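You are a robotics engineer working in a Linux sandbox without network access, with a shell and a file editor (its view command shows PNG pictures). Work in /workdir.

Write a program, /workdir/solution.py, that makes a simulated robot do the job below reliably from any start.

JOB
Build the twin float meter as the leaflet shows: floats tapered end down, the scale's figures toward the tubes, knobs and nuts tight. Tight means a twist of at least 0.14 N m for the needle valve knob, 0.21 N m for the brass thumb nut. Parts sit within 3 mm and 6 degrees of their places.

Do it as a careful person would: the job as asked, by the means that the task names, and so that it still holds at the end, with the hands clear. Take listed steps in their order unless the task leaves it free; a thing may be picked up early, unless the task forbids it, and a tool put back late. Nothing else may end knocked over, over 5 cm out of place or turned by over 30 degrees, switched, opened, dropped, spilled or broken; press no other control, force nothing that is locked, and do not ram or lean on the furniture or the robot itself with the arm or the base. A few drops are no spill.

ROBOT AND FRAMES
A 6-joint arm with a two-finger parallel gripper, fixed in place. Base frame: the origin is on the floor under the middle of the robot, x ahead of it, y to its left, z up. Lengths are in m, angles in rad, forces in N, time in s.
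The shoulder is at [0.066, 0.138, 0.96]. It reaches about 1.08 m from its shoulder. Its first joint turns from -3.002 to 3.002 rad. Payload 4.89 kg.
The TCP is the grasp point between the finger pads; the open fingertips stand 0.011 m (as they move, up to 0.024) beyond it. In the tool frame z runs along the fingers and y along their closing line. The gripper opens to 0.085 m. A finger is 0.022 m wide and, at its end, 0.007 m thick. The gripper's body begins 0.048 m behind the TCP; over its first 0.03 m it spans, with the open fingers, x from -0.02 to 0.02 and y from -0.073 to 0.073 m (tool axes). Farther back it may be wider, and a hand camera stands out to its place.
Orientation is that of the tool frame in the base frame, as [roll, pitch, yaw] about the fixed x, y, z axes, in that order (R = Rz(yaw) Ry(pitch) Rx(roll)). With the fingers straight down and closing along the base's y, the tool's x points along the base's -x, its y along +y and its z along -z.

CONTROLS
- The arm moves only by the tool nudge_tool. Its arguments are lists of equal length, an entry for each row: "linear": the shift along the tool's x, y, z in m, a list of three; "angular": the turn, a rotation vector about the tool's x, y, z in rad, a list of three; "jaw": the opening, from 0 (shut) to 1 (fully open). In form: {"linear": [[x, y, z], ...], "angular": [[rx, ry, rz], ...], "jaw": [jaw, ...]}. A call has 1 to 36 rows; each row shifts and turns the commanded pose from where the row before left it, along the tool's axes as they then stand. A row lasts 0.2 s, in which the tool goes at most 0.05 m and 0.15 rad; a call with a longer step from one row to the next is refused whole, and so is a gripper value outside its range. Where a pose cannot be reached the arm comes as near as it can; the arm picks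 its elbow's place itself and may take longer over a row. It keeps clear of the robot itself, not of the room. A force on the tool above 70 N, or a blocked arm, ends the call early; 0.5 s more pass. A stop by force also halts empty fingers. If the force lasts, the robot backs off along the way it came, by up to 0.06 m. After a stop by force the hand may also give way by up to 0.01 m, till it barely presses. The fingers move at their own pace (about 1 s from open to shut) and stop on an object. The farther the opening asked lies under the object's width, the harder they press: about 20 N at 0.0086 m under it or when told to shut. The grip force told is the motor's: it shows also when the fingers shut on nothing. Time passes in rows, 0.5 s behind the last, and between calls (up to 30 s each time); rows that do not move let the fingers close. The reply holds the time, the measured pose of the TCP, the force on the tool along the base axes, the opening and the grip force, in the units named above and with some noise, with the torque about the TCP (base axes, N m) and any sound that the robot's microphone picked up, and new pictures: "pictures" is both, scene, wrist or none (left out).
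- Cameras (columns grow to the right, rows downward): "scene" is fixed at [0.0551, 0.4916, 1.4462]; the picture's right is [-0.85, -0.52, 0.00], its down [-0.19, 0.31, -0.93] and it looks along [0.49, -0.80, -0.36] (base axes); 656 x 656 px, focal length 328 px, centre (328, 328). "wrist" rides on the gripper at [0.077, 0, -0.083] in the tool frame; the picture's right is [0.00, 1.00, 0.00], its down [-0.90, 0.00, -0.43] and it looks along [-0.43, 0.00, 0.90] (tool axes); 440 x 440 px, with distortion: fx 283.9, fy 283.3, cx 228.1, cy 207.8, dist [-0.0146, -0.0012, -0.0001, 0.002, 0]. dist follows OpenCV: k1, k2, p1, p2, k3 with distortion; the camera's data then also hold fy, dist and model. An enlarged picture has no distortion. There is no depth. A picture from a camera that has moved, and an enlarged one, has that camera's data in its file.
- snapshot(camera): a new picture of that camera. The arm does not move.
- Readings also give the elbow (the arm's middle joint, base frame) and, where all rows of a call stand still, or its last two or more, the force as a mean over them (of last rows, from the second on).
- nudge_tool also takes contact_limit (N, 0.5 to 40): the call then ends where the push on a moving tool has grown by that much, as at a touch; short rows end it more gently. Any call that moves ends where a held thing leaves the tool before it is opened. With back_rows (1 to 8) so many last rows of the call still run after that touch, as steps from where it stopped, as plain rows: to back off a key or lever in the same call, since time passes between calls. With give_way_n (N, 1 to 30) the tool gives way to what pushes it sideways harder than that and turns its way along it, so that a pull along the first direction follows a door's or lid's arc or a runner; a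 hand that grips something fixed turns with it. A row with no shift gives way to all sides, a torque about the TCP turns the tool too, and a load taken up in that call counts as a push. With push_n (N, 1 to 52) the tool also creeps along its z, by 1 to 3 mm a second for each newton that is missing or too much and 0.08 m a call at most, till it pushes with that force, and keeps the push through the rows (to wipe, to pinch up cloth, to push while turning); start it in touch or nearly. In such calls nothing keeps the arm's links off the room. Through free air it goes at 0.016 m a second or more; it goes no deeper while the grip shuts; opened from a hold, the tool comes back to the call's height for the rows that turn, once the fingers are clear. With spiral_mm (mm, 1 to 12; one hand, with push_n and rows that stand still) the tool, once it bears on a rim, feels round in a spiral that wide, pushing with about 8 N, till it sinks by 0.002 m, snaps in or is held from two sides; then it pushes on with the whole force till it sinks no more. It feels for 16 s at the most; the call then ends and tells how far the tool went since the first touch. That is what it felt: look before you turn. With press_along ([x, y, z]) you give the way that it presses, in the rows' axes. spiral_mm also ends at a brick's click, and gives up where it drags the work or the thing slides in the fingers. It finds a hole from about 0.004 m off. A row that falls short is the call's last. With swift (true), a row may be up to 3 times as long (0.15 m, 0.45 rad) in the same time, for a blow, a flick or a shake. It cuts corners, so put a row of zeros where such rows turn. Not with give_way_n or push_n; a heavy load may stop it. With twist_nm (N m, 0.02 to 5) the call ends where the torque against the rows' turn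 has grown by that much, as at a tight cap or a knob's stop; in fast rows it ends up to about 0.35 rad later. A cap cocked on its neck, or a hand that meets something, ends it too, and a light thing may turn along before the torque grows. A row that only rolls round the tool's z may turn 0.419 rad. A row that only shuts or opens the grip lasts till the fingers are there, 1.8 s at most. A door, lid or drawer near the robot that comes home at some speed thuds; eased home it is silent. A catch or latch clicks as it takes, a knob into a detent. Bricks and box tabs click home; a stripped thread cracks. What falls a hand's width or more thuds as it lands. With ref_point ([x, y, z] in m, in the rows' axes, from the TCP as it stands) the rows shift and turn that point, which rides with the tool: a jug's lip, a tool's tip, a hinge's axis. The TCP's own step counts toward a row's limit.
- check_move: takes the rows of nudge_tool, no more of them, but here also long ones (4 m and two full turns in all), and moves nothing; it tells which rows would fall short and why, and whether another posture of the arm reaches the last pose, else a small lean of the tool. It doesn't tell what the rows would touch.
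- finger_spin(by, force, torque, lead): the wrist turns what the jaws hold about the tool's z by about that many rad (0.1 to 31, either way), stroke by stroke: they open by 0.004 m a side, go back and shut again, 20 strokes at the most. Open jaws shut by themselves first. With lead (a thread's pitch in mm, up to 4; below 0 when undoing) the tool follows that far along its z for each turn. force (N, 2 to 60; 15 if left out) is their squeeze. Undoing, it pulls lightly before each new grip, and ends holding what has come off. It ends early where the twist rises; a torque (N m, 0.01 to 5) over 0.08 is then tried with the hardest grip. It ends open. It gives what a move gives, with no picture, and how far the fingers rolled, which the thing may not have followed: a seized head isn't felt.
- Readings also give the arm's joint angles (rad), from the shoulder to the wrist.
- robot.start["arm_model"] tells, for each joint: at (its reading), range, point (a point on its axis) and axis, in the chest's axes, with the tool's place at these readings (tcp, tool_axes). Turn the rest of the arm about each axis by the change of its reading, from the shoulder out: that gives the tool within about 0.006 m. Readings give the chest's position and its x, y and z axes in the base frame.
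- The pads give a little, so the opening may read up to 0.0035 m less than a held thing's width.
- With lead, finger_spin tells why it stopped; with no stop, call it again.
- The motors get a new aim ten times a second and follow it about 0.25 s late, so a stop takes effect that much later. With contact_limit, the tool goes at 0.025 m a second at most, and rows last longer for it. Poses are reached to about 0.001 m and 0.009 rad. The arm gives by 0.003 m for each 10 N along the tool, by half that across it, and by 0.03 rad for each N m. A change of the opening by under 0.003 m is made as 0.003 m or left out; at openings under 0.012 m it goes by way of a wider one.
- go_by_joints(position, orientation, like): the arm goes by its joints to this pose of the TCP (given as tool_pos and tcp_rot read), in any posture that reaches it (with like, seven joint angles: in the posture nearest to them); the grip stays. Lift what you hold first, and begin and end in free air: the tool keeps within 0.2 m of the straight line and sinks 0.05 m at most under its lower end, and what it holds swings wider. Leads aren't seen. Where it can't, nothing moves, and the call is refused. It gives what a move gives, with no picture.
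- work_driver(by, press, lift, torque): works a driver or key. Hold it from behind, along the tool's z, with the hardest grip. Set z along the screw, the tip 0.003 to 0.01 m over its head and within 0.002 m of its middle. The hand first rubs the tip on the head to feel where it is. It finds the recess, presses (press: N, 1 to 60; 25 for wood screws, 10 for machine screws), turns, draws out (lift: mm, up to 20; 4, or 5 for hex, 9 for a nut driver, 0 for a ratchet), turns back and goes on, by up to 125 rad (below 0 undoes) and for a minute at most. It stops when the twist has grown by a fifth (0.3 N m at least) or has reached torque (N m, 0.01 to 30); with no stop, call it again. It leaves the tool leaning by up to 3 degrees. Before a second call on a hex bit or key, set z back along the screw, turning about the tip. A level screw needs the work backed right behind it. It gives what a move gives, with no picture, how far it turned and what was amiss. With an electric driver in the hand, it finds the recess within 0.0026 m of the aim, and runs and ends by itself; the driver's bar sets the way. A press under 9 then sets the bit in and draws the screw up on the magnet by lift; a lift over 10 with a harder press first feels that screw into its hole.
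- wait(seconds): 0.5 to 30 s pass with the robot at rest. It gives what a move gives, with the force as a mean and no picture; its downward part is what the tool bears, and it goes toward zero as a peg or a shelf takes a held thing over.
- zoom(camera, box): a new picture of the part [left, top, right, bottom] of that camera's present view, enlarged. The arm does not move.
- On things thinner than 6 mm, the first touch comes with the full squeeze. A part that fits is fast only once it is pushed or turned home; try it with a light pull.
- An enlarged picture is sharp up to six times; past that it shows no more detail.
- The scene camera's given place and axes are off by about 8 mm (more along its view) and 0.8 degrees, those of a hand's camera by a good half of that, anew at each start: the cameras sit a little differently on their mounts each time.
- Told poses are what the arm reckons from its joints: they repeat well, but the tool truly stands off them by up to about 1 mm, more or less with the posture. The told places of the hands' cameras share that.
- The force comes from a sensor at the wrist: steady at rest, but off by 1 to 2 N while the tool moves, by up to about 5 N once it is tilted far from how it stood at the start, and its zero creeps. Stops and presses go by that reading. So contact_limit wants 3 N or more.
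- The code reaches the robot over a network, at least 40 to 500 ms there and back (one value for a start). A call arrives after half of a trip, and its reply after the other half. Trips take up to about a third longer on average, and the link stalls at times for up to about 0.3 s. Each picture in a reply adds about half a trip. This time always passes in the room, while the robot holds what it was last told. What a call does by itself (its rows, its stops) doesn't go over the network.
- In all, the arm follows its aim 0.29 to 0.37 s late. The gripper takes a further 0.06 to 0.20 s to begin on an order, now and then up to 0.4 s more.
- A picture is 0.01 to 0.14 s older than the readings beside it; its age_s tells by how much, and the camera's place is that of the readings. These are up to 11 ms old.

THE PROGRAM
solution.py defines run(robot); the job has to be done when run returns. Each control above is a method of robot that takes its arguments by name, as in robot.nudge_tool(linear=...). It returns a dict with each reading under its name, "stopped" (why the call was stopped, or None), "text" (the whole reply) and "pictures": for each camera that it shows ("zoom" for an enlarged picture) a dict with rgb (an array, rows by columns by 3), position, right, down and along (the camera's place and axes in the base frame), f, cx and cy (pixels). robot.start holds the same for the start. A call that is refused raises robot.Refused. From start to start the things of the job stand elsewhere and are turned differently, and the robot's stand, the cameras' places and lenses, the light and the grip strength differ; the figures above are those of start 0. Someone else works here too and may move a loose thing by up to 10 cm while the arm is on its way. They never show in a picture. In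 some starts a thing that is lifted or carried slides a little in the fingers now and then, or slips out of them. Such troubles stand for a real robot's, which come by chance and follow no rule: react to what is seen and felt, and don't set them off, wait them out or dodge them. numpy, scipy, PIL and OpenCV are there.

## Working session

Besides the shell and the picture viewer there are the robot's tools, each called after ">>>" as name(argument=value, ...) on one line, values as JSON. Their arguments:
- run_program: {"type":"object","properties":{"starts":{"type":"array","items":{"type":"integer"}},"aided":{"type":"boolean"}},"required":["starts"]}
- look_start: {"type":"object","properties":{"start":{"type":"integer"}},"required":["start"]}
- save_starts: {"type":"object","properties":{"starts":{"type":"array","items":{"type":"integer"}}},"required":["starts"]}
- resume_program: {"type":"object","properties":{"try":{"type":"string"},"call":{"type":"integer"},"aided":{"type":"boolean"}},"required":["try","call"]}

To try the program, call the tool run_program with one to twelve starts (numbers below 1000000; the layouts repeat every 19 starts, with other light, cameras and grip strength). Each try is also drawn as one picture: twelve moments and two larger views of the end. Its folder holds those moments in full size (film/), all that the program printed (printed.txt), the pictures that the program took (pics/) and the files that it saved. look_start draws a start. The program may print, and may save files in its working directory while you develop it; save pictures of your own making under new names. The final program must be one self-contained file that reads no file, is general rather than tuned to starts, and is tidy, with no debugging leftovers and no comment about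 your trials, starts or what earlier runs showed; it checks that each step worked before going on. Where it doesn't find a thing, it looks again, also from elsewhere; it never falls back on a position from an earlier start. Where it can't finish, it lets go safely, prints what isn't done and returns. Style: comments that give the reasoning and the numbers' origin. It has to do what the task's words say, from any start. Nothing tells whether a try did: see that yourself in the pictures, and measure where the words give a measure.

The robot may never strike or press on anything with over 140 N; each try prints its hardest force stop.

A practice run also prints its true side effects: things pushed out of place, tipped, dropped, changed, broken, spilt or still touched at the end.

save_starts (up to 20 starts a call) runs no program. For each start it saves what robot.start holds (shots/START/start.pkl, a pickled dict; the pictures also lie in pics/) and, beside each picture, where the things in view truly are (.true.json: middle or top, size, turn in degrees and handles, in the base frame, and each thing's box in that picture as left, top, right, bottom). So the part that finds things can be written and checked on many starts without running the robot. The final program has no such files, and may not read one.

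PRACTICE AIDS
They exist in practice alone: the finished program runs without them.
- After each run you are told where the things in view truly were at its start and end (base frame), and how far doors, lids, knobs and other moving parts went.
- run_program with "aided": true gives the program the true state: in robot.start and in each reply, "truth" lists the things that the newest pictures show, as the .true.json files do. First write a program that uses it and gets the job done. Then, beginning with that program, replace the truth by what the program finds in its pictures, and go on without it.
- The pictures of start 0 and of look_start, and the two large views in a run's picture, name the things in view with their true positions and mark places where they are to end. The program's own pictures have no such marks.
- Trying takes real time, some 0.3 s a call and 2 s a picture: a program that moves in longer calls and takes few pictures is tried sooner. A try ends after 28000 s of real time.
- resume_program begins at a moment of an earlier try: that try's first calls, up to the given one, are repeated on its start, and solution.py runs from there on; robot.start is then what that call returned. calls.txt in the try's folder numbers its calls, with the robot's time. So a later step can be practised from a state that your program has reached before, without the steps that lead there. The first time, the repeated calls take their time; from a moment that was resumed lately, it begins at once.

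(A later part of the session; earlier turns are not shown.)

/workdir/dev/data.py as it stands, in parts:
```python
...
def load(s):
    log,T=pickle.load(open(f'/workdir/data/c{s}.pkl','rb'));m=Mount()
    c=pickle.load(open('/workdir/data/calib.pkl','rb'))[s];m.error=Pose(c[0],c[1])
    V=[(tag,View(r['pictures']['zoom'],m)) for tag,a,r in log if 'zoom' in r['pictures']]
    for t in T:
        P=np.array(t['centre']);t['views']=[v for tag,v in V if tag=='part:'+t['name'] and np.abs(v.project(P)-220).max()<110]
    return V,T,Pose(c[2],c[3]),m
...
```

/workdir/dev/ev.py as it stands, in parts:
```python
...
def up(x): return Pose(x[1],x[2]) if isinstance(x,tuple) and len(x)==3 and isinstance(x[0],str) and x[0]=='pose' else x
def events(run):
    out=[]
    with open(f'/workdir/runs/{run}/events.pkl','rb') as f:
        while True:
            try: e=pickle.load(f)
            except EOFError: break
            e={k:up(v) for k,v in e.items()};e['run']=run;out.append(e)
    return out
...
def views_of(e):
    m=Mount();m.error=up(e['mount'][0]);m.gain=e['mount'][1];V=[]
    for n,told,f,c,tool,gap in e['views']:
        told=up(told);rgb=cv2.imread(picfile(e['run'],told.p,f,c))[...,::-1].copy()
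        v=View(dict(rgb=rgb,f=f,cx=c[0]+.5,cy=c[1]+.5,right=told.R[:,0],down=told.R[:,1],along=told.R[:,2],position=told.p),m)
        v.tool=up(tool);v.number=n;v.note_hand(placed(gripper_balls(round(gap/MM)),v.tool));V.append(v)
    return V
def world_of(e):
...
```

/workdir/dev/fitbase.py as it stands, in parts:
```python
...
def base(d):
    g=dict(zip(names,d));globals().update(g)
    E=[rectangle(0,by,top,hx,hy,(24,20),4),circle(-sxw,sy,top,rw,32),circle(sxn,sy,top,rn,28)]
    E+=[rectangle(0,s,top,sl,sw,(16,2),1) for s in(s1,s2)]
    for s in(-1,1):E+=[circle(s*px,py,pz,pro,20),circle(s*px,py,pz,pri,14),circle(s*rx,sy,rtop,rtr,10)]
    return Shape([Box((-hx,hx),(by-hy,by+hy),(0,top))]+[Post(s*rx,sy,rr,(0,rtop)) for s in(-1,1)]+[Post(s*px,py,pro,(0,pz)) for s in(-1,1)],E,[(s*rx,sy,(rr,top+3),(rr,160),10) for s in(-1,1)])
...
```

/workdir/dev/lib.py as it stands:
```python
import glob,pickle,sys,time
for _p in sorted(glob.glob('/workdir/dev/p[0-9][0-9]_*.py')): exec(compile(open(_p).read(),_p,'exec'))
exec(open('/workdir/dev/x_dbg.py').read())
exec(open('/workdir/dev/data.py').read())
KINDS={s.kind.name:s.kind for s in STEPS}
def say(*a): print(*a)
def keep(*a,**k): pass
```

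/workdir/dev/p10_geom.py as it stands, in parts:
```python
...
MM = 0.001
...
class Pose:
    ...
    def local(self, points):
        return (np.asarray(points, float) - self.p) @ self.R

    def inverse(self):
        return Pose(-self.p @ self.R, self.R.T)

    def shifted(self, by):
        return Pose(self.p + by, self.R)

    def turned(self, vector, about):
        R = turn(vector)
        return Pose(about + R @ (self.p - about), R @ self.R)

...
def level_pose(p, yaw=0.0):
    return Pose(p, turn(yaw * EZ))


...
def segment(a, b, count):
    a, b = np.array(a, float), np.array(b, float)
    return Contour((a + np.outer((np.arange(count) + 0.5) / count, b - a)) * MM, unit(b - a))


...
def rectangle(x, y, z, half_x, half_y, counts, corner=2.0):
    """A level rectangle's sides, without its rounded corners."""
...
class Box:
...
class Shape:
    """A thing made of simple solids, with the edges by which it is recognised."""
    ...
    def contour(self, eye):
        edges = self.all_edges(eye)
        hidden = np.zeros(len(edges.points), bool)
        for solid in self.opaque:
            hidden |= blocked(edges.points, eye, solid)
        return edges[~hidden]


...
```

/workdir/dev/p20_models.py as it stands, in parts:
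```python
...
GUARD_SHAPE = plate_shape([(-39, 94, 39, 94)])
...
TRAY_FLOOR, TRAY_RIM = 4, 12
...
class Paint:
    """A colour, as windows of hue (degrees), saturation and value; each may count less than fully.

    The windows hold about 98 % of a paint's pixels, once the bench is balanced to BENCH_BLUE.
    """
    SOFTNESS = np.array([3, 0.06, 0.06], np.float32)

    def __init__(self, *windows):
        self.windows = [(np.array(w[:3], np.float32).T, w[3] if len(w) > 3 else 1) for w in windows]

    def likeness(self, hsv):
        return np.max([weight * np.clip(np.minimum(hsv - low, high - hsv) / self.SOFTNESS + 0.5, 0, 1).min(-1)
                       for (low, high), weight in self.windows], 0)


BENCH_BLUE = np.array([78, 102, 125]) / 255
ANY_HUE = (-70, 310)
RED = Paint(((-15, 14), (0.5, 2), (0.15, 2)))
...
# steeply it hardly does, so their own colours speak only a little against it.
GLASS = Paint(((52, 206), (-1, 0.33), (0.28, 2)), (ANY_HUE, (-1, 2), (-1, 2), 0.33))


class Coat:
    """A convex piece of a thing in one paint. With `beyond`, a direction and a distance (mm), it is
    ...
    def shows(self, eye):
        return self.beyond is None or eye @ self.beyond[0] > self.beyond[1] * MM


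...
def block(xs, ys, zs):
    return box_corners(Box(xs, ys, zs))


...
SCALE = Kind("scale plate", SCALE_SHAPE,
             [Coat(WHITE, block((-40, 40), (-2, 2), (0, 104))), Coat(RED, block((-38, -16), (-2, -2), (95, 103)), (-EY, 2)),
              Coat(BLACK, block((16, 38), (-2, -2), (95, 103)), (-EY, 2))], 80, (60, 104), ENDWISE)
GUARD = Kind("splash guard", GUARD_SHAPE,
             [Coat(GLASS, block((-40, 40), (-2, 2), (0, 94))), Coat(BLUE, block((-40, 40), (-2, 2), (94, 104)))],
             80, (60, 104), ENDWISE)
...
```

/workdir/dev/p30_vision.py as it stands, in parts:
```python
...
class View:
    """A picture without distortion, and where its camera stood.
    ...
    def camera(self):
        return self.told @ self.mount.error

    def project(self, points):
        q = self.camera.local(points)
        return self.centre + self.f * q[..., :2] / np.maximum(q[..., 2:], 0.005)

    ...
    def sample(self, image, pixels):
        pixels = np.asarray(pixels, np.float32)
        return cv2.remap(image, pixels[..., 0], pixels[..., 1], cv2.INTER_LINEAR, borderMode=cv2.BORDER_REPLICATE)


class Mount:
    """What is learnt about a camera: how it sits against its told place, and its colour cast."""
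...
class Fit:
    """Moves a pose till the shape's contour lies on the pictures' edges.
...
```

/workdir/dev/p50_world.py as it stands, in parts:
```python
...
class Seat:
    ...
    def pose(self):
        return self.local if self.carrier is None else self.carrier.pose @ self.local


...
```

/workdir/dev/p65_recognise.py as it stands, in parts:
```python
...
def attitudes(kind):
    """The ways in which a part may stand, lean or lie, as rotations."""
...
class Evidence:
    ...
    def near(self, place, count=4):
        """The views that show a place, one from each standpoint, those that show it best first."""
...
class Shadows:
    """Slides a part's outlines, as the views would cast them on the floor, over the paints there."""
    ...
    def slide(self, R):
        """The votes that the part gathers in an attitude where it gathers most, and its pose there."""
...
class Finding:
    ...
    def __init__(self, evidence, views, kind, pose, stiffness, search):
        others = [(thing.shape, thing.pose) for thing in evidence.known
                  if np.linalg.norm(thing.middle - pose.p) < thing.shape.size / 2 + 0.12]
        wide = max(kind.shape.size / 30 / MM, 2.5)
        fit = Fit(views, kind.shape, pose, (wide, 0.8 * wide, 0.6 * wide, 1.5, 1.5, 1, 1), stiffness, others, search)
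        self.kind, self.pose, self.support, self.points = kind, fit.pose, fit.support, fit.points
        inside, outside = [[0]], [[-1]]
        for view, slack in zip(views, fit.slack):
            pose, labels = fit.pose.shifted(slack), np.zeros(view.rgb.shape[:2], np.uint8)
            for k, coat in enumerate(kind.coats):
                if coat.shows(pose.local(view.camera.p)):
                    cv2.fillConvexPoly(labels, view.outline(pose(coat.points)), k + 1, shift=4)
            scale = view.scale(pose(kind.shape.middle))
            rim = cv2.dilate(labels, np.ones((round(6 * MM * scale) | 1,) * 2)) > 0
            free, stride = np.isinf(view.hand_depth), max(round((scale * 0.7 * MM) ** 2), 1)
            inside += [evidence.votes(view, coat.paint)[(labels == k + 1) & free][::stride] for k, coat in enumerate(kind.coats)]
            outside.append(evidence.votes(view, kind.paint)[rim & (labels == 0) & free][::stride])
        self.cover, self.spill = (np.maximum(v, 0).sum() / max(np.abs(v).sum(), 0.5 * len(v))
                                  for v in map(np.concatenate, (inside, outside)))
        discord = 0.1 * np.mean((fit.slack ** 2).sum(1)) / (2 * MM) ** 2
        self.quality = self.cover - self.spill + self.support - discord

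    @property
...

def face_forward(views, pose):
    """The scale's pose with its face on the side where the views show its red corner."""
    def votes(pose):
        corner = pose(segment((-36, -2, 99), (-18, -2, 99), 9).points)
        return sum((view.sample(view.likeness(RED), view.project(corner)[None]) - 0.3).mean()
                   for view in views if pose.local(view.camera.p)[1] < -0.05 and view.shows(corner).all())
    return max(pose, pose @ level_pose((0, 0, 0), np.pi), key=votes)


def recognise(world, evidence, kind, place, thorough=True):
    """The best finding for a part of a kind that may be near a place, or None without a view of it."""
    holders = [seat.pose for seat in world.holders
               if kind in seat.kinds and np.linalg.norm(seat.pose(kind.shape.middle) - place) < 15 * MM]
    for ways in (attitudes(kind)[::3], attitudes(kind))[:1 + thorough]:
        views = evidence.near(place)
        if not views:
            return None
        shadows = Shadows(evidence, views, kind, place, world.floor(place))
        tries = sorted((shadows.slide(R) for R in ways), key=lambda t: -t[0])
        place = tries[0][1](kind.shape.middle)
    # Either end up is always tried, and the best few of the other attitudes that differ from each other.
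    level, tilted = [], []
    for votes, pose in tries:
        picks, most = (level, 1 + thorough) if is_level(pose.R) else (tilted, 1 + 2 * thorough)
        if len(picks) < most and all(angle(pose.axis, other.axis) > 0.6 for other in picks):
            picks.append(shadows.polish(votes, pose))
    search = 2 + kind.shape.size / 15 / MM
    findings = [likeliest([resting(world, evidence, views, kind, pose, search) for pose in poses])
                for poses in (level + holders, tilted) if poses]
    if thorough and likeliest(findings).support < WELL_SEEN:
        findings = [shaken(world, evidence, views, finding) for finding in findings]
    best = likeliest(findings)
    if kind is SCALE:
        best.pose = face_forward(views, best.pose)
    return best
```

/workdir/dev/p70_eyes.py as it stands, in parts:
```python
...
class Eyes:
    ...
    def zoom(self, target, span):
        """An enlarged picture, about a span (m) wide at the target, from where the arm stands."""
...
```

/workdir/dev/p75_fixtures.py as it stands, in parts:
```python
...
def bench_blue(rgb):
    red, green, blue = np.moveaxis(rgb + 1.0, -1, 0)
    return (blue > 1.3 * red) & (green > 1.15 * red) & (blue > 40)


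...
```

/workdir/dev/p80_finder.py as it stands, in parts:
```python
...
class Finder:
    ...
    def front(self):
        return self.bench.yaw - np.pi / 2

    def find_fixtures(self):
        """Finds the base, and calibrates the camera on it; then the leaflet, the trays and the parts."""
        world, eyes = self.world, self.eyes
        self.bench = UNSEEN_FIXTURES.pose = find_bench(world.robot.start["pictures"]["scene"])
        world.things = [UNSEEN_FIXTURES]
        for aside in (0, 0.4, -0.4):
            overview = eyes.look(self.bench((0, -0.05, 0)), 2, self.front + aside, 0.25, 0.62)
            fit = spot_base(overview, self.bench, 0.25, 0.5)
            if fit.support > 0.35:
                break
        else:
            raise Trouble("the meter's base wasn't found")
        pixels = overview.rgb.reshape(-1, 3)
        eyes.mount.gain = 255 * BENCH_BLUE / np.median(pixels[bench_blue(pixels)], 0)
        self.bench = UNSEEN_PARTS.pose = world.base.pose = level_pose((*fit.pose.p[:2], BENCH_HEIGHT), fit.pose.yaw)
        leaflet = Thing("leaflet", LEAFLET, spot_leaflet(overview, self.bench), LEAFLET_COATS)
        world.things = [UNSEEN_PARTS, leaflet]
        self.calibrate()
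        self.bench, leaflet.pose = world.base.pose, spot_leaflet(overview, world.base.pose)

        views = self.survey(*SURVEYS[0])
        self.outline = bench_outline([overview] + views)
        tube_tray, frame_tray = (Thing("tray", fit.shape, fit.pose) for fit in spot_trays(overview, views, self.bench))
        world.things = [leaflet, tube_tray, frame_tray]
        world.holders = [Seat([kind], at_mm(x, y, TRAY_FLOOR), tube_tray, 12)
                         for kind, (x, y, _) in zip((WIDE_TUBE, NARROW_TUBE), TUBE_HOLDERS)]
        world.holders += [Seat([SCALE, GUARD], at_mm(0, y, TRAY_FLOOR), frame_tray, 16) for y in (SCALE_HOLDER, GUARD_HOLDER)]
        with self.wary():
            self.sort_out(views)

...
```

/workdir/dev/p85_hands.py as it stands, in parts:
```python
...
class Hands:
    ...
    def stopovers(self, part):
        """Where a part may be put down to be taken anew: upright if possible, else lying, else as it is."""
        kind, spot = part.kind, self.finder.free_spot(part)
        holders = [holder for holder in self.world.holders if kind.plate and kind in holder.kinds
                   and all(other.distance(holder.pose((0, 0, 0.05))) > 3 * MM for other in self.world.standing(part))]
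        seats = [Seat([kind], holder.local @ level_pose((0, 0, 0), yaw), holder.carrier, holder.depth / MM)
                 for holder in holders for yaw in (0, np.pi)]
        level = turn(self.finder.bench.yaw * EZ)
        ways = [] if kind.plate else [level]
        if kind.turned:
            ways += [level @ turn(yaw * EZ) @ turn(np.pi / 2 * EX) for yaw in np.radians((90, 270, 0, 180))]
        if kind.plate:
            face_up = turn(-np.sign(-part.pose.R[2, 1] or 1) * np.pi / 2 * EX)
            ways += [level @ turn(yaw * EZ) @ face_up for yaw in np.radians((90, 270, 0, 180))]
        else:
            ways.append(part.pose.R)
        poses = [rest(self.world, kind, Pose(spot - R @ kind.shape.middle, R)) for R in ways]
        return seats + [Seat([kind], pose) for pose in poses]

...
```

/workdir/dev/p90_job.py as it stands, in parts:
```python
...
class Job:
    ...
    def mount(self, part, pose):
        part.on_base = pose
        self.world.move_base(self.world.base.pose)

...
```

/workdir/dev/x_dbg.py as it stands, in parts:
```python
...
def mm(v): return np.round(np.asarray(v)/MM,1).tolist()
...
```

```bash
cd /workdir; for s in 10 13 3; do echo "-- $s"; sed -n '1,/===== needle/p' runs/013_start$s/log.txt | grep -i "inspect\|guesses wide sight\|guesses narrow sight" | sed 's/np.float64//g' | cut -c1-230; done; grep -h "hover.*tube q\|check.*tube q" runs/013_start*/log.txt | cut -c1-120
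```

```text
-- 10
    65   46 inspect 2 ['scale plate q1.36 c0.86 s0.01 e0.50 n169 at [272.0, 71.0, 56.0] tilt 1']
    79   50 inspect 2 ['head block q1.56 c0.82 s0.00 e0.74 n209 at [281.0, -80.0, 12.0] tilt 0']
    85   54 inspect 2 []
    97   58 inspect 2 ['wide tube bush q1.83 c0.95 s0.00 e0.88 n389 at [-260.0, -185.0, 13.0] tilt 0', 'narrow tube bush q0.90 c0.99 s0.36 e0.27 n357 at [-260.0, -185.0, 19.0] tilt 55']
   105   62 inspect 2 ['wide tube bush q0.91 c0.68 s0.00 e0.24 n227 at [-275.0, -35.0, 13.0] tilt 180', 'narrow tube bush q1.88 c0.96 s0.00 e0.92 n360 at [-275.0, -32.0, 13.0] tilt 0']
   116   66 inspect 2 ['wide float stop q1.76 c0.92 s0.00 e0.83 n236 at [-378.0, 89.0, 10.0] tilt 0', 'narrow float stop q0.74 c0.98 s0.46 e0.23 n228 at [-379.0, 92.0, 11.0] tilt 14']
   124   70 inspect 2 ['wide float stop q0.88 c0.71 s0.03 e0.21 n321 at [-384.0, -85.0, 18.0] tilt 87', 'narrow float stop q1.66 c0.90 s0.00 e0.76 n209 at [-384.0, -85.0, 14.0] tilt 0']
   138   74 inspect 2 ['needle valve knob q1.69 c0.94 s0.00 e0.75 n225 at [397.0, -93.0, 15.0] tilt 0']
   145   78 inspect 2 ['needle valve knob q1.68 c0.94 s0.00 e0.74 n225 at [377.0, -31.0, 19.0] tilt 0']
   156   82 inspect 2 ['brass thumb nut q1.51 c0.67 s0.00 e0.84 n281 at [287.0, -196.0, 7.0] tilt 0']
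   165   86 inspect 2 ['brass thumb nut q1.71 c0.88 s0.03 e0.87 n271 at [164.0, -132.0, 12.0] tilt 1']
   176   90 inspect 2 ['wide float q1.43 c0.92 s0.01 e0.52 n245 at [-250.0, -116.0, 16.0] tilt 0']
   176   90 guesses wide sight tube 50 [((1.13), [-0.213, 0.019, 0.054]), ((1.12), [-0.213, 0.019, 0.054]), ((1.12), [-0.213, 0.019, 0.054]), ((1.1), [-0.264, 0.011, 0.054]), ((1.07), [-0.264, 0.011, 0.054])]
   189   94 inspect 2 ['wide sight tube q1.09 c0.64 s0.00 e0.45 n489 at [-213.0, 19.0, 54.0] tilt 0', 'narrow sight tube q0.78 c0.73 s0.15 e0.22 n449 at [-213.0, 16.0, 54.0] tilt 0']
   200   98 inspect 2 ['wide sight tube q0.65 c0.57 s0.00 e0.10 n445 at [-261.0, 11.0, 54.0] tilt 0', 'narrow sight tube q1.15 c0.70 s0.00 e0.45 n445 at [-264.0, 11.0, 54.0] tilt 0']
   214  102 inspect 2 ['narrow float q1.46 c0.90 s0.01 e0.58 n218 at [-194.0, -166.0, 11.0] tilt 91']
-- 13
    64   46 inspect 2 ['scale plate q1.48 c0.88 s0.01 e0.62 n169 at [272.0, 76.0, 56.0] tilt 0']
    77   50 inspect 2 ['splash guard q1.71 c1.00 s0.00 e0.71 n7 at [263.0, 34.0, 56.0] tilt 0', 'head block q1.76 c0.89 s0.00 e0.87 n209 at [240.0, -38.0, 12.0] tilt 0']
    83   54 inspect 2 ['splash guard q1.46 c0.81 s0.00 e0.66 n133 at [271.0, 19.0, 56.0] tilt 0', 'head block q0.00 c0.00 s0.00 e0.00 n1 at [370.0, -89.0, 12.0] tilt 0']
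    94   58 inspect 2 ['wide tube bush q1.86 c0.98 s0.00 e0.87 n407 at [-196.0, -31.0, 13.0] tilt 0', 'narrow tube bush q0.87 c0.98 s0.44 e0.33 n358 at [-198.0, -30.0, 19.0] tilt 53']
   104   62 inspect 2 ['wide tube bush q0.99 c0.71 s0.00 e0.30 n408 at [-390.0, 64.0, 9.0] tilt 0', 'narrow tube bush q1.84 c0.98 s0.00 e0.86 n358 at [-388.0, 62.0, 10.0] tilt 0']
   116   66 inspect 2 ['wide float stop q1.75 c0.94 s0.00 e0.81 n238 at [-124.0, 30.0, 14.0] tilt 0', 'narrow float stop q0.73 c0.97 s0.46 e0.22 n208 at [-124.0, 34.0, 14.0] tilt 0']
   125   70 inspect 2 ['wide float stop q0.95 c0.70 s0.01 e0.26 n314 at [-170.0, -141.0, 18.0] tilt 85', 'narrow float stop q1.74 c0.92 s0.00 e0.82 n210 at [-170.0, -141.0, 14.0] tilt 0']
   138   74 inspect 2 ['needle valve knob q1.70 c0.94 s0.00 e0.76 n224 at [225.0, -165.0, 15.0] tilt 0']
   146   78 inspect 2 ['needle valve knob q1.69 c0.94 s0.00 e0.76 n225 at [391.0, -199.0, 15.0] tilt 0']
   156   82 inspect 2 ['brass thumb nut q1.75 c0.90 s0.03 e0.87 n277 at [176.0, 69.0, 12.0] tilt 1']
   164   86 inspect 2 ['brass thumb nut q1.75 c0.90 s0.04 e0.89 n272 at [366.0, 82.0, 12.0] tilt 0']
   176   90 inspect 2 ['wide float q1.49 c0.93 s0.01 e0.57 n243 at [-368.0, -34.0, 16.0] tilt 0']
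   176   90 guesses wide sight tube 50 [((1.42), [-0.297, -0.062, 0.054]), ((1.23), [-0.201, 0.02, 0.054]), ((1.23), [-0.201, 0.02, 0.054]), ((1.23), [-0.201, 0.02, 0.054]), ((1.23), [-0.201, 0.02, 0.054])]
   187   94 inspect 2 ['wide sight tube q1.51 c0.88 s0.00 e0.64 n489 at [-296.0, -62.0, 55.0] tilt 0', 'narrow sight tube q0.72 c0.95 s0.42 e0.24 n489 at [-296.0, -59.0, 54.0] tilt 0']
   200   98 inspect 2 ['wide sight tube q0.81 c0.71 s0.01 e0.13 n449 at [-201.0, 23.0, 54.0] tilt 0', 'narrow sight tube q1.37 c0.83 s0.02 e0.56 n445 at [-200.0, 20.0, 54.0] tilt 0']
   215  102 inspect 2 ['narrow float q1.51 c0.89 s0.00 e0.61 n233 at [-377.0, -89.0, 16.0] tilt 0']
-- 3
    64   46 inspect 2 ['scale plate q0.06 c1.00 s0.98 e0.04 n143 at [623.0, -76.0, 29.0] tilt 70']
    74   50 inspect 2 ['scale plate q1.37 c0.88 s0.05 e0.54 n174 at [250.0, 60.0, 58.0] tilt 6']
    86   54 inspect 2 ['splash guard q1.56 c0.90 s0.00 e0.66 n32 at [252.0, 0.0, 56.0] tilt 0', 'head block q1.71 c0.83 s0.00 e0.88 n209 at [253.0, -65.0, 12.0] tilt 0']
    93   58 inspect 2 ['splash guard q1.44 c0.79 s0.00 e0.65 n133 at [253.0, 1.0, 56.0] tilt 0', 'head block q0.00 c0.00 s0.00 e0.00 n1 at [208.0, -169.0, 12.0] tilt 0']
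   105   62 inspect 2 ['wide tube bush q0.98 c0.68 s0.00 e0.31 n408 at [-214.0, -114.0, 13.0] tilt 0', 'narrow tube bush q1.90 c0.97 s0.00 e0.92 n361 at [-212.0, -112.0, 13.0] tilt 0']
   113   66 inspect 2 ['wide tube bush q1.89 c0.97 s0.00 e0.92 n397 at [-137.0, -3.0, 13.0] tilt 0', 'narrow tube bush q0.95 c0.99 s0.47 e0.43 n244 at [-138.0, -1.0, 19.0] tilt 144']
   125   70 inspect 2 ['wide float stop q1.76 c0.95 s0.00 e0.81 n238 at [-156.0, -173.0, 14.0] tilt 0', 'narrow float stop q0.71 c0.98 s0.52 e0.25 n207 at [-152.0, -173.0, 14.0] tilt 0']
   134   74 inspect 2 ['wide float stop q1.00 c0.69 s0.01 e0.34 n345 at [-381.0, 44.0, 14.0] tilt 63', 'narrow float stop q1.64 c0.95 s0.01 e0.70 n282 at [-378.0, 46.0, 11.0] tilt 57']
   148   78 inspect 2 ['needle valve knob q1.70 c0.94 s0.00 e0.76 n224 at [346.0, 14.0, 19.0] tilt 0']
   155   82 inspect 2 ['needle valve knob q1.56 c0.90 s0.00 e0.66 n279 at [181.0, 96.0, 9.0] tilt 55']
   163   86 inspect 2 ['brass thumb nut q1.73 c0.92 s0.05 e0.87 n274 at [182.0, 14.0, 12.0] tilt 1']
   173   90 inspect 2 ['brass thumb nut q1.60 c0.79 s0.00 e0.81 n281 at [338.0, -201.0, 8.0] tilt 0']
   183   94 inspect 2 ['wide float q1.41 c0.92 s0.01 e0.50 n245 at [-237.0, -22.0, 16.0] tilt 0']
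   183   94 guesses wide sight tube 50 [((1.34), [-0.179, 0.07, 0.05]), ((1.33), [-0.179, 0.07, 0.05]), ((1.27), [-0.204, 0.01, 0.054]), ((1.27), [-0.204, 0.01, 0.054]), ((1.27), [-0.204, 0.01, 0.054])]
   197   98 inspect 2 ['wide sight tube q1.39 c0.97 s0.01 e0.42 n483 at [-178.0, 70.0, 50.0] tilt 0', 'narrow sight tube q0.55 c0.98 s0.55 e0.14 n479 at [-181.0, 69.0, 51.0] tilt 4']
   208  102 inspect 2 ['wide sight tube q0.81 c0.70 s0.00 e0.14 n449 at [-202.0, 13.0, 54.0] tilt 0', 'narrow sight tube q1.30 c0.81 s0.00 e0.49 n445 at [-203.0, 10.0, 54.0] tilt 0']
   223  106 inspect 2 ['narrow float q1.33 c0.94 s0.20 e0.59 n230 at [-373.0, 87.0, 11.0] tilt 0']
   362  180 hover wide sight tube q1.52 c0.90 s0.00 e0.63 n245 at [-302.0, -153.0, 55.0] tilt 0 [0.1, -0.0, -0.0]
   388  194 check wide sight tube q0.96 c0.80 s0.09 e0.25 n137 at [-22.0, 8.0, 90.0] tilt 0 [0.1, -0.1, 0.4]
   398  198 hover narrow sight tube q1.32 c0.83 s0.01 e0.50 n223 at [-217.0, 30.0, 54.0] tilt 0 [-0.1, 0.2, 0.0]
   424  212 check narrow sight tube q1.03 c0.96 s0.37 e0.44 n224 at [22.0, 8.0, 90.0] tilt 0 [0.1, -0.1, -0.0]
   367  183 hover wide sight tube q1.09 c0.69 s0.00 e0.40 n245 at [-213.0, 19.0, 54.0] tilt 0 [-0.3, -0.1, -0.0]
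   396  198 check wide sight tube q0.99 c0.72 s0.06 e0.33 n131 at [-22.0, 8.0, 89.0] tilt 0 [-0.0, 0.0, -1.4]
   406  202 hover narrow sight tube q1.03 c0.63 s0.00 e0.39 n223 at [-264.0, 10.0, 54.0] tilt 0 [-0.1, 0.2, -0.0]
   431  216 check narrow sight tube q0.63 c0.81 s0.46 e0.28 n135 at [22.0, 8.0, 90.0] tilt 0 [-0.1, 0.1, -0.3]
   355  175 hover wide sight tube q1.43 c0.86 s0.00 e0.57 n245 at [-296.0, -62.0, 55.0] tilt 0 [0.2, -0.4, -0.0]
   380  189 check wide sight tube q1.30 c0.85 s0.06 e0.51 n230 at [-22.0, 8.0, 91.0] tilt 0 [0.1, -0.1, 0.7]
   388  193 hover narrow sight tube q1.30 c0.81 s0.00 e0.50 n223 at [-200.0, 21.0, 54.0] tilt 0 [0.2, -0.0, -0.0]
   414  207 check narrow sight tube q0.89 c0.86 s0.36 e0.39 n230 at [22.0, 8.0, 91.0] tilt 0 [-0.3, 0.2, 0.7]
   368  181 hover wide sight tube q1.31 c0.96 s0.00 e0.36 n243 at [-178.0, 70.0, 50.0] tilt 0 [-0.1, -0.1, -0.0]
   394  195 check wide sight tube q1.09 c0.85 s0.09 e0.33 n142 at [-22.0, 8.0, 91.0] tilt 0 [0.1, -0.2, 0.8]
   405  199 hover narrow sight tube q1.18 c0.77 s0.00 e0.42 n223 at [-203.0, 10.0, 54.0] tilt 0 [-0.1, -0.1, -0.0]
   431  213 check narrow sight tube q1.01 c0.96 s0.35 e0.39 n223 at [22.0, 8.0, 89.0] tilt 0 [-0.0, 0.0, -1.0]
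```

```bash
cd /workdir; for s in 3 13; do sed -n '/===== head/,/===== brass/p' runs/013_start$s/log.txt | grep "lower\|feel\|check\|base" | cut -c1-150; grep " end " runs/013_start$s/log.txt | grep "head\|guard\|stop\|nut"; done; grep -h -B3 "feel" runs/013_start*/log.txt | grep lower | awk '{print $0}' | grep -v "True" | awk -F'[][]' '{split($2,a," "); if (a[1]*a[1]+a[2]*a[2]>9) print}' | head -20
```

```text
  1375  800 base [-0.4, 0.2, 0.0] 0.03 0.86 41
  1380  802   lower False 15.8 [-0.7  0.1 -0.1] [-0.08 -0.11 -0.01] [0.0, 0.0, 0.0]
  1382  803   lower False 15.7 [-0.6  0.   0.5] [ 0.   -0.11  0.  ] [0.0, 0.0, 0.0]
  1382  803 feel [0.0, 0.0, 0.0] above 12.7 off [0.2, 0.7, 12.7]
  1386  806 check head block q0.91 c0.91 s0.20 e0.20 n91 at [-0.0, 8.0, 164.0] tilt 0 [0.0, 0.1, 4.2]
  1464  848 end wide float stop [-22.5, 9.0, 142.0] [0.872, 0.892] 0
  1464  848 end narrow float stop [22.8, 8.7, 142.0] [0.872, 0.892] 1
  1464  848 end splash guard [-0.0, -18.0, 76.0] [0.764, 0.868] 0
  1464  848 end head block [-0.6, 8.2, 160.0] [0.892, 0.908] 0
  1464  848 end brass thumb nut [53.2, 7.8, 183.0] [0.915, 0.93] 0
  1464  848 end brass thumb nut [-54.3, 8.5, 183.0] [0.915, 0.93] 0
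  1096  575 base [-0.1, 1.0, 0.0] -0.03 0.84 65
  1099  577   lower False 33.9 [ 0.5  0.8 -1.5] [-0.02  0.05 -0.05] [0.0, 0.0, 0.0]
  1101  578   lower False 28.8 [ 0.1  0.5 -1.6] [ 0.11  0.06 -0.08] [0.0, 0.0, 0.0]
  1102  579   lower False 27.9 [-0.2  0.8 -0.5] [ 0.05  0.02 -0.07] [0.0, 0.0, 0.0]
  1104  580   lower False 24.3 [ 0.7  0.9 -0.7] [ 0.    0.11 -0.06] [0.0, 0.0, 0.0]
  1105  581   lower False 23.0 [-0.2  0.5 -1.9] [ 0.05 -0.05 -0.05] [0.0, 0.0, 0.0]
  1105  581 feel [0.0, 0.0, 0.0] above 20.0 off [0.1, -0.2, 20.0]
  1110  584   lower False 33.4 [-0.8  2.4 -1.4] [ 0.06  0.05 -0.09] [0.0, 0.0, 0.0]
  1112  585   lower False 27.6 [ 0.   0.7 -0.8] [ 0.07  0.07 -0.03] [0.0, 0.0, 0.0]
  1113  586   lower False 27.1 [-0.1  0.7 -1.4] [-0.01  0.02 -0.03] [0.0, 0.0, 0.0]
  1113  586 feel [1.8, 0.0, 0.0] above 24.1 off [0.7, 0.3, 24.1]
  1118  589   lower False 35.1 [ 0.6 -0.3  0.3] [-0.02  0.07 -0.02] [0.0, 0.0, 0.0]
  1119  590   lower False 35.1 [ 0.4 -0.7  0.5] [ 0.05  0.01 -0.04] [0.0, 0.0, 0.0]
  1119  590 feel [-1.8, 0.0, 0.0] above 32.1 off [-1.3, -1.1, 32.1]
  1123  593   lower False 35.5 [-0.1  0.3  0.2] [-0.06 -0.01 -0.02] [0.0, 0.0, 0.0]
  1124  594   lower False 35.1 [0.1 0.2 0.8] [-0.08  0.01 -0.01] [0.0, 0.0, 0.0]
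  1124  594 feel [0.9, 1.6, 0.0] above 32.1 off [1.3, 2.1, 32.1]
  1129  597   lower False 35.3 [0.5 0.2 0.4] [-0.11  0.09 -0.01] [0.0, 0.0, 0.0]
  1130  598   lower False 35.2 [0.3 0.  0.8] [-0.12  0.04  0.01] [0.0, 0.0, 0.0]
  1130  598 feel [-0.9, -1.6, 0.0] above 32.2 off [-0.7, -1.8, 32.2]
  1137  601   lower False 9.4 [ 1.3 -0.8 -0.9] [ 0.05  0.09 -0.03] [0.0, 0.0, 0.0]
  1139  602   lower False 3.2 [ 0.7 -0.3  0.4] [ 0.01  0.04 -0.01] [0.0, 0.0, 0.0]
  1140  603   lower False 3.2 [ 0.5 -0.1  0.7] [ 0.    0.05 -0.02] [0.0, 0.0, 0.0]
  1140  603 feel [-0.9, 1.6, 0.0] above 0.2 off [-0.8, 1.2, 0.2]
  1144  606 check head block q1.20 c0.88 s0.07 e0.38 n90 at [-0.0, 8.0, 160.0] tilt 0 [-0.2, 0.3, 0.0]
  1268  666 end wide float stop [-24.1, 9.4, 142.0] [0.872, 0.892] 0
  1268  666 end narrow float stop [21.2, 7.5, 142.0] [0.872, 0.892] 0
  1268  666 end splash guard [-1.0, -17.0, 76.0] [0.764, 0.868] 0
  1268  666 end head block [-1.5, 7.7, 160.0] [0.892, 0.908] 0
  1268  666 end brass thumb nut [53.0, 8.0, 183.0] [0.915, 0.93] 0
  1268  666 end brass thumb nut [-55.2, 8.2, 183.0] [0.915, 0.93] 0
   824  422   lower False 6.2 [2.8 1.4 1.6] [-0.02  0.22 -0.31] [0.0, 0.0, 0.0]
   825  423   lower False 6.1 [2.7 1.7 1.9] [-0.04  0.18 -0.3 ] [0.0, 0.0, 0.0]
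   848  439   lower False 5.9 [2.7 1.6 2.5] [ 0.02  0.21 -0.31] [0.0, 0.0, 0.0]
   877  459   lower False 6.0 [2.7 1.6 1.9] [-0.06  0.14 -0.31] [0.0, 0.0, 0.0]
```

```bash
cd /workdir; cat > dev/v6.py <<'EOF'
exec(open('/workdir/dev/ev.py').read())
for run in ('013_start0','013_start13','013_start3'):
  E=[e for e in events(run) if e['tag'] in('inhand','hover') and e['part']=='splash guard']
  ref=None
  for e in E[:9]:
    if e['tag']=='hover': ref=None;continue
    v=views_of(e)[0];T=e['tool']
    if ref is None:
        f=Fit([v],GUARD_SHAPE,e['pose'],(2, 2, 1.5, 1, 1, 0.8, 0.6), (1, 0.2, 8, 60, 40, 20),axes=T.R);ref=T.inverse()@f.pose
        sl=[Fit([v], GUARD_SHAPE, e['pose'].turned(lean * T.R[:, 1], T.p), (4, 3, 2, 2, 1.5, 1, 1, 0.8, 0.6),(0, 0.2, 0, 20, 0, 10), (), 6, T.R) for lean in (0, -0.12, 0.12, -0.3, 0.3)]
        print(run,e['n'],'first',round(f.support,2),[(round(s.support,2),mm(T.local(s.pose.p)-ref.p)) for s in sl])
    o=[]
    for d in ((0,0,0),(1,0,0),(-1,0,0),(2,0,0),(-2,0,0),(0,0,1.5),(0,0,3),(1,0,3)):
        f=Fit([v],GUARD_SHAPE,(T@ref).shifted(T.R@d*MM),(0.6,0.6),(30,30,30,300,300,300),axes=T.R);o.append(round(f.support,2))
    for a in (-.03,-.015,.015,.03):
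        f=Fit([v],GUARD_SHAPE,(T@ref).turned(a*T.R[:,1],T.p),(0.6,0.6),(30,30,30,300,300,300),axes=T.R);o.append(round(f.support,2))
    print('   ',e['n'],o)
EOF
OMP_NUM_THREADS=1 python3 dev/v6.py
```

```text
013_start0 311 first 0.69 [(0.53, [1.9, 0.2, 1.5]), (0.42, [-12.4, -1.3, -0.1]), (0.72, [10.9, 0.5, 2.4]), (0.21, [-28.2, 1.4, -2.7]), (0.58, [24.3, 0.9, -3.5])]
    311 [0.71, 0.28, 0.14, 0.15, 0.21, 0.34, 0.23, 0.24, 0.38, 0.47, 0.5, 0.51]
    314 [0.48, 0.46, 0.17, 0.25, 0.15, 0.27, 0.24, 0.18, 0.41, 0.43, 0.48, 0.35]
    316 [0.45, 0.46, 0.14, 0.22, 0.17, 0.25, 0.21, 0.21, 0.52, 0.49, 0.45, 0.39]
    318 [0.61, 0.44, 0.14, 0.27, 0.34, 0.31, 0.15, 0.34, 0.56, 0.52, 0.55, 0.53]
013_start13 307 first 0.76 [(0.77, [0.1, 0.0, -0.1]), (0.46, [-9.6, -1.3, -0.2]), (0.63, [11.7, 0.4, 2.3]), (0.32, [-30.3, 1.5, 4.0]), (0.42, [23.9, 0.4, -1.9])]
    307 [0.76, 0.37, 0.15, 0.17, 0.17, 0.26, 0.24, 0.3, 0.47, 0.51, 0.61, 0.56]
    310 [0.37, 0.34, 0.12, 0.36, 0.29, 0.49, 0.3, 0.44, 0.33, 0.33, 0.33, 0.28]
    312 [0.28, 0.43, 0.31, 0.38, 0.21, 0.32, 0.26, 0.27, 0.14, 0.22, 0.21, 0.23]
    379 [0.6, 0.42, 0.18, 0.15, 0.25, 0.31, 0.31, 0.23, 0.54, 0.51, 0.52, 0.37]
    383 [0.19, 0.06, 0.15, 0.11, 0.12, 0.14, 0.06, 0.15, 0.11, 0.05, 0.05, 0.2]
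013_start13 404 first 0.41 [(0.65, [5.8, -0.8, -5.2]), (0.4, [-1.3, -1.4, 1.3]), (0.85, [8.2, -0.4, -7.7]), (0.54, [-23.9, 0.1, 14.2]), (0.39, [18.5, 1.9, -18.4])]
    404 [0.41, 0.08, 0.07, 0.18, 0.05, 0.13, 0.08, 0.07, 0.33, 0.37, 0.44, 0.46]
    406 [0.11, 0.28, 0.32, 0.09, 0.05, 0.14, 0.08, 0.09, 0.21, 0.12, 0.09, 0.09]
013_start3 352 first 0.77 [(0.72, [3.0, -0.1, 1.4]), (0.33, [-8.4, -2.0, -0.6]), (0.6, [9.9, 0.1, 2.3]), (0.54, [-31.5, -0.4, 1.0]), (0.49, [24.7, -2.2, -5.2])]
    352 [0.78, 0.28, 0.1, 0.08, 0.15, 0.49, 0.29, 0.17, 0.45, 0.54, 0.58, 0.51]
    355 [0.19, 0.26, 0.25, 0.25, 0.23, 0.24, 0.31, 0.33, 0.2, 0.27, 0.28, 0.17]
    357 [0.21, 0.19, 0.21, 0.3, 0.28, 0.29, 0.2, 0.48, 0.14, 0.24, 0.28, 0.17]
    359 [0.21, 0.18, 0.25, 0.2, 0.3, 0.35, 0.27, 0.44, 0.2, 0.28, 0.31, 0.17]
    426 [0.21, 0.19, 0.31, 0.25, 0.25, 0.34, 0.26, 0.45, 0.25, 0.32, 0.31, 0.13]
    493 [0.26, 0.15, 0.25, 0.26, 0.27, 0.38, 0.25, 0.53, 0.18, 0.25, 0.26, 0.17]
    561 [0.2, 0.1, 0.18, 0.26, 0.14, 0.24, 0.23, 0.42, 0.23, 0.16, 0.22, 0.05]
    627 [0.23, 0.11, 0.18, 0.22, 0.2, 0.28, 0.25, 0.41, 0.18, 0.18, 0.24, 0.17]
```

```bash
cd /workdir; cat > dev/v6.py <<'EOF'
exec(open('/workdir/dev/ev.py').read())
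def mk(mode):
    half=1.6
    edges = [rectangle(0, 0, z, 40, half, (16, 2), 0.7) for z in (0, 104)]
    edges += [segment((s * 40, y, 1), (s * 40, y, 103), 12) for s in (-1, 1) for y in ((-half, half) if mode!=2 else (-half,))]
    edges += [segment((-39, y, 94), (39, y, 94), 17) for y in (-half,)]
    s=Shape([Box((-40, 40), (-half, half), (0, 104))], edges)
    if mode: s.opaque=[Box((-40, 40), (-half, half), (94, 104))]
    return s
for run in ('013_start0','013_start13','013_start3'):
  E=[e for e in events(run) if e['tag'] in('inhand','hover') and e['part']=='splash guard']
  for a,e in zip(E,E[1:]):
    if a['tag']!='hover' or e['tag']=='hover': continue
    v=views_of(e)[0];T=e['tool'];P=e['fit']
    if P.local(v.camera.p)[1]>0: P=P@level_pose((0,0,0),np.pi)
    for mode in (0,1,2):
        S=mk(mode)
        f=Fit([v],S,P,(2, 2, 1.5, 1, 1, 0.8, 0.6), (1, 0.2, 8, 60, 40, 20),axes=T.R);ref=T.inverse()@f.pose
        sl=[Fit([v], S, P.turned(lean * T.R[:, 1], T.p).shifted(-3*MM*T.axis), (4, 3, 2, 2, 1.5, 1, 1, 0.8, 0.6),(0, 0.2, 0, 20, 0, 10), (), 6, T.R) for lean in (0, -0.04,0.04,-0.12, 0.12)]
        print(run,e['n'],mode,round(f.support,2),f.points,mm(T.local(f.pose.p)-T.local(P.p)),[(round(s.support,2),mm(T.local(s.pose.p)-ref.p)) for s in sl])
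EOF
OMP_NUM_THREADS=1 python3 dev/v6.py
```

```text
013_start0 311 0 0.71 84 [0.3, 0.0, 0.0] [(0.68, [3.7, -0.0, 2.7]), (0.57, [-2.9, 0.1, -1.1]), (0.71, [6.6, 0.4, 2.9]), (0.48, [-3.6, -0.8, 0.5]), (0.71, [10.9, 0.5, 2.3])]
013_start0 311 1 0.52 123 [0.1, 0.0, 0.0] [(0.48, [4.4, 0.1, 1.2]), (0.52, [0.0, 0.0, -0.1]), (0.58, [7.0, 0.0, 1.9]), (0.25, [-8.9, -2.3, -0.8]), (0.47, [14.5, 0.2, 0.5])]
013_start0 311 2 0.61 105 [0.1, 0.0, 0.0] [(0.58, [3.9, 0.1, 2.9]), (0.6, [0.0, 0.0, -0.0]), (0.7, [6.8, 0.6, 2.7]), (0.34, [-9.3, -1.3, 0.0]), (0.56, [14.3, 0.1, 1.0])]
013_start13 307 0 0.77 85 [0.4, 0.0, 0.0] [(0.76, [4.8, -0.1, 1.5]), (0.77, [0.1, 0.0, -0.0]), (0.63, [7.7, -0.1, 1.8]), (0.44, [-6.6, -1.0, 0.1]), (0.5, [12.0, -0.1, 1.0])]
013_start13 307 1 0.59 123 [0.1, 0.1, 0.0] [(0.54, [2.9, -0.0, 0.4]), (0.61, [0.0, 0.1, -0.1]), (0.56, [8.1, -0.1, 0.9]), (0.33, [-8.7, -2.0, -1.4]), (0.37, [15.4, 0.0, -0.4])]
013_start13 307 2 0.69 105 [0.1, 0.0, 0.0] [(0.64, [2.6, -0.2, 1.0]), (0.71, [0.0, 0.0, -0.2]), (0.57, [7.8, -0.3, 1.7]), (0.4, [-9.3, -1.9, -0.1]), (0.44, [15.4, -0.1, -0.1])]
013_start13 404 0 0.86 70 [0.2, 0.1, -0.2] [(0.89, [0.1, -0.0, -0.1]), (0.89, [0.1, -0.0, -0.1]), (0.89, [0.1, -0.0, -0.1]), (0.77, [-1.6, -0.2, 1.6]), (0.5, [8.8, -1.5, -10.4])]
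013_start13 404 1 0.63 111 [0.3, -0.0, -0.3] [(0.61, [2.1, 0.1, -2.4]), (0.66, [0.1, 0.0, -0.1]), (0.61, [2.1, 0.1, -2.4]), (0.56, [-1.7, -0.2, 1.7]), (0.34, [8.1, -1.4, -9.3])]
013_start13 404 2 0.72 90 [0.3, 0.1, -0.3] [(0.61, [2.1, -0.1, -2.4]), (0.74, [0.1, -0.0, -0.1]), (0.57, [2.2, -1.1, -2.3]), (0.6, [-2.9, -0.3, 2.8]), (0.39, [8.8, -1.5, -10.4])]
013_start13 535 0 0.53 84 [0.4, 0.2, -0.0] [(0.77, [3.5, -0.6, -0.6]), (0.75, [1.0, -0.6, -2.5]), (0.76, [7.9, -0.5, 0.9]), (0.32, [-12.7, -3.1, -1.8]), (0.53, [12.3, -2.1, -3.6])]
013_start13 535 1 0.39 122 [0.5, 0.4, -0.0] [(0.63, [4.2, -0.7, -3.0]), (0.55, [1.1, -1.2, -3.0]), (0.54, [6.4, -0.8, -0.8]), (0.3, [-9.9, 2.5, -1.4]), (0.46, [14.0, -0.3, -0.9])]
013_start13 535 2 0.44 104 [0.5, 0.3, -0.0] [(0.69, [3.3, -0.7, -0.8]), (0.58, [0.9, -0.8, -2.3]), (0.62, [6.1, -0.7, -0.2]), (0.32, [-9.9, -2.9, -1.3]), (0.49, [13.1, -0.6, 0.7])]
013_start3 352 0 0.78 84 [0.4, -0.0, 0.0] [(0.72, [2.9, -0.2, 1.4]), (0.72, [2.9, -0.2, 1.4]), (0.68, [5.8, -0.2, 2.3]), (0.44, [-4.7, 0.0, -1.6]), (0.57, [9.9, 0.2, 1.8])]
013_start3 352 1 0.56 122 [-0.0, -0.0, 0.0] [(0.61, [3.6, -0.1, 0.3]), (0.57, [-0.0, 0.0, -0.2]), (0.59, [6.5, 0.1, 0.8]), (0.3, [-9.1, -2.8, -1.6]), (0.42, [13.8, 0.4, -0.3])]
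013_start3 352 2 0.65 104 [0.0, 0.0, 0.0] [(0.67, [3.2, -0.4, 1.4]), (0.66, [-0.0, 0.0, -0.2]), (0.68, [6.1, -0.2, 2.3]), (0.31, [-6.9, 0.1, -2.9]), (0.45, [13.7, 0.5, 0.1])]
013_start3 775 0 0.7 83 [0.3, 0.0, 0.1] [(0.76, [6.2, -0.1, 3.2]), (0.69, [-0.0, 0.1, 0.4]), (0.73, [6.3, -0.7, 2.6]), (0.42, [-6.2, 1.2, 0.7]), (0.4, [8.4, -0.8, -4.8])]
013_start3 775 1 0.54 121 [0.2, 0.1, 0.1] [(0.53, [3.6, -0.1, 1.6]), (0.53, [0.0, -0.1, -0.0]), (0.58, [6.5, -0.3, 1.7]), (0.39, [-17.0, -3.5, -6.5]), (0.41, [8.7, -1.1, -6.4])]
013_start3 775 2 0.63 104 [0.2, 0.1, 0.1] [(0.64, [3.3, -0.3, 2.7]), (0.63, [-0.1, 0.1, 0.3]), (0.71, [6.3, -0.9, 2.4]), (0.48, [-17.4, -3.0, -5.5]), (0.46, [8.3, -1.0, -5.0])]
```

```bash
cd /workdir; python3 - <<'EOF'
import re
def sub(path,old,new):
    s=open(path).read();assert s.count(old)==1,(path,old,s.count(old));open(path,'w').write(s.replace(old,new))
M='dev/p20_models.py'
sub(M,'''    The windows hold about 98 % of a paint's pixels, once the bench is balanced to BENCH_BLUE.''','''    The windows hold about 98 % of a paint's pixels, once the trays are balanced to TRAY_BEIGE.''')
sub(M,'''BENCH_BLUE = np.array([78, 102, 125]) / 255
''','''TRAY_BEIGE = np.array([196, 183, 160])
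''')
sub(M,'''GLASS = Paint(((52, 206), (-1, 0.33), (0.28, 2)), (ANY_HUE, (-1, 2), (-1, 2), 0.33))
''','''TINT = ((49, 206), (-1, 0.33), (0.28, 2))
GLASS = Paint(TINT, (ANY_HUE, (-1, 2), (-1, 2), 0.33))
# A single pane may show no tint at all, so nothing speaks against it.
PANE = Paint(TINT, (ANY_HUE, (-1, 2), (-1, 2), 0.5))
''')
sub(M,'[Coat(GLASS, block((-40, 40), (-2, 2), (0, 94)))','[Coat(PANE, block((-40, 40), (-2, 2), (0, 94)))')
R='dev/p65_recognise.py'
sub(R,'''            inside += [evidence.votes(view, coat.paint)[(labels == k + 1) & free][::stride] for k, coat in enumerate(kind.coats)]
''','''            inside += [evidence.votes(view, coat.paint)[(labels == k + 1) & free][::stride]
                       for k, coat in enumerate(kind.coats) if coat.paint is not PANE]
''')
sub(R,'''        self.quality = self.cover - self.spill + self.support - discord
''','''        # What shows less than a third of its edges proves little.
        whole = sum(len(kind.shape.contour(fit.pose.local(view.camera.p)).points) for view in views)
        self.quality = (self.cover - self.spill + self.support - discord) * min(3 * self.points / whole, 1)
''')
sub(R,'''    for ways in (attitudes(kind)[::3], attitudes(kind))[:1 + thorough]:
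        views = evidence.near(place)
        if not views:
            return None
        shadows = Shadows(evidence, views, kind, place, world.floor(place))
        tries = sorted((shadows.slide(R) for R in ways), key=lambda t: -t[0])
        place = tries[0][1](kind.shape.middle)
''','''    if not evidence.near(place):
        return None
    for ways in (attitudes(kind)[::3], attitudes(kind))[:1 + thorough]:
        views = evidence.near(place)
        shadows = Shadows(evidence, views, kind, place, world.floor(place))
        tries = sorted((shadows.slide(R) for R in ways), key=lambda t: -t[0])
        votes, pose = tries[0]
        if votes > 0 and evidence.near(pose(kind.shape.middle)):
            place = pose(kind.shape.middle)
''')
sub(R,'''    if kind is SCALE:
        best.pose = face_forward(views, best.pose)
    return best''','''    if kind.plate:
        # The guard's faces are alike: it keeps the one that is to the front.
        best.pose = max(best.pose, best.pose @ level_pose((0, 0, 0), np.pi),
                        key=lambda pose: red_corner(views, pose) if kind is SCALE else pose.R[:, 1] @ world.base.pose.R[:, 1])
    return best''')
s=open(R).read();old=s[s.index('def face_forward'):s.index('def recognise')]
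sub(R,old,'''def red_corner(views, pose):
    """How well the views bear out the red corner that the scale has on its face, at a pose."""
    corner = pose(segment((-36, -2, 99), (-18, -2, 99), 9).points)
    return sum((view.sample(view.likeness(RED), view.project(corner)[None]) - 0.3).mean()
               for view in views if pose.local(view.camera.p)[1] < -0.05 and view.shows(corner).all())


''')
X='dev/p75_fixtures.py'
open(X,'a').write('''

def tray_colour(view, trays):
    """The median colour of the trays' floors: parts cover only a small share of them."""
    floor = np.array(list(itertools.product(range(-110, 111, 10), range(-110, 111, 10), [TRAY_FLOOR]))) * MM
    return np.median(view.sample(view.rgb, np.array([view.project(tray.pose(floor)) for tray in trays])), (0, 1))
''')
F='dev/p80_finder.py'
sub(F,'''        pixels = overview.rgb.reshape(-1, 3)
        eyes.mount.gain = 255 * BENCH_BLUE / np.median(pixels[bench_blue(pixels)], 0)
''','')
sub(F,'''        world.things = [leaflet, tube_tray, frame_tray]
''','''        world.things = [leaflet, tube_tray, frame_tray]
        eyes.mount.gain = TRAY_BEIGE / tray_colour(overview, [tube_tray, frame_tray])
''')
EOF
cat > dev/v7.py <<'EOF'
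exec(open('/workdir/dev/ev.py').read())
for run in ('013_start0','013_start13','013_start3','013_start10'):
    e=events(run)[0];w=world_of(e);f=sorted(glob.glob(f'runs/{run}/pics/*zoom.json'))[0];j=json.load(open(f));j['rgb']=cv2.imread(f[:-4]+'png')[...,::-1].copy()
    m=Mount();m.error=up(e['mount'][0]);v=View(j,m);c=tray_colour(v,[t for t in w.things if t.name=='tray']);print(run,c,(c*e['mount'][1]).round())
EOF
OMP_NUM_THREADS=1 python3 dev/v7.py
```

```text
013_start0 [212. 199. 182.] [186. 177. 155.]
013_start13 [196. 184. 162.] [170. 163. 151.]
013_start3 [205. 196. 173.] [193. 183. 161.]
013_start10 [214.  203.  186.5] [179. 167. 155.]
```

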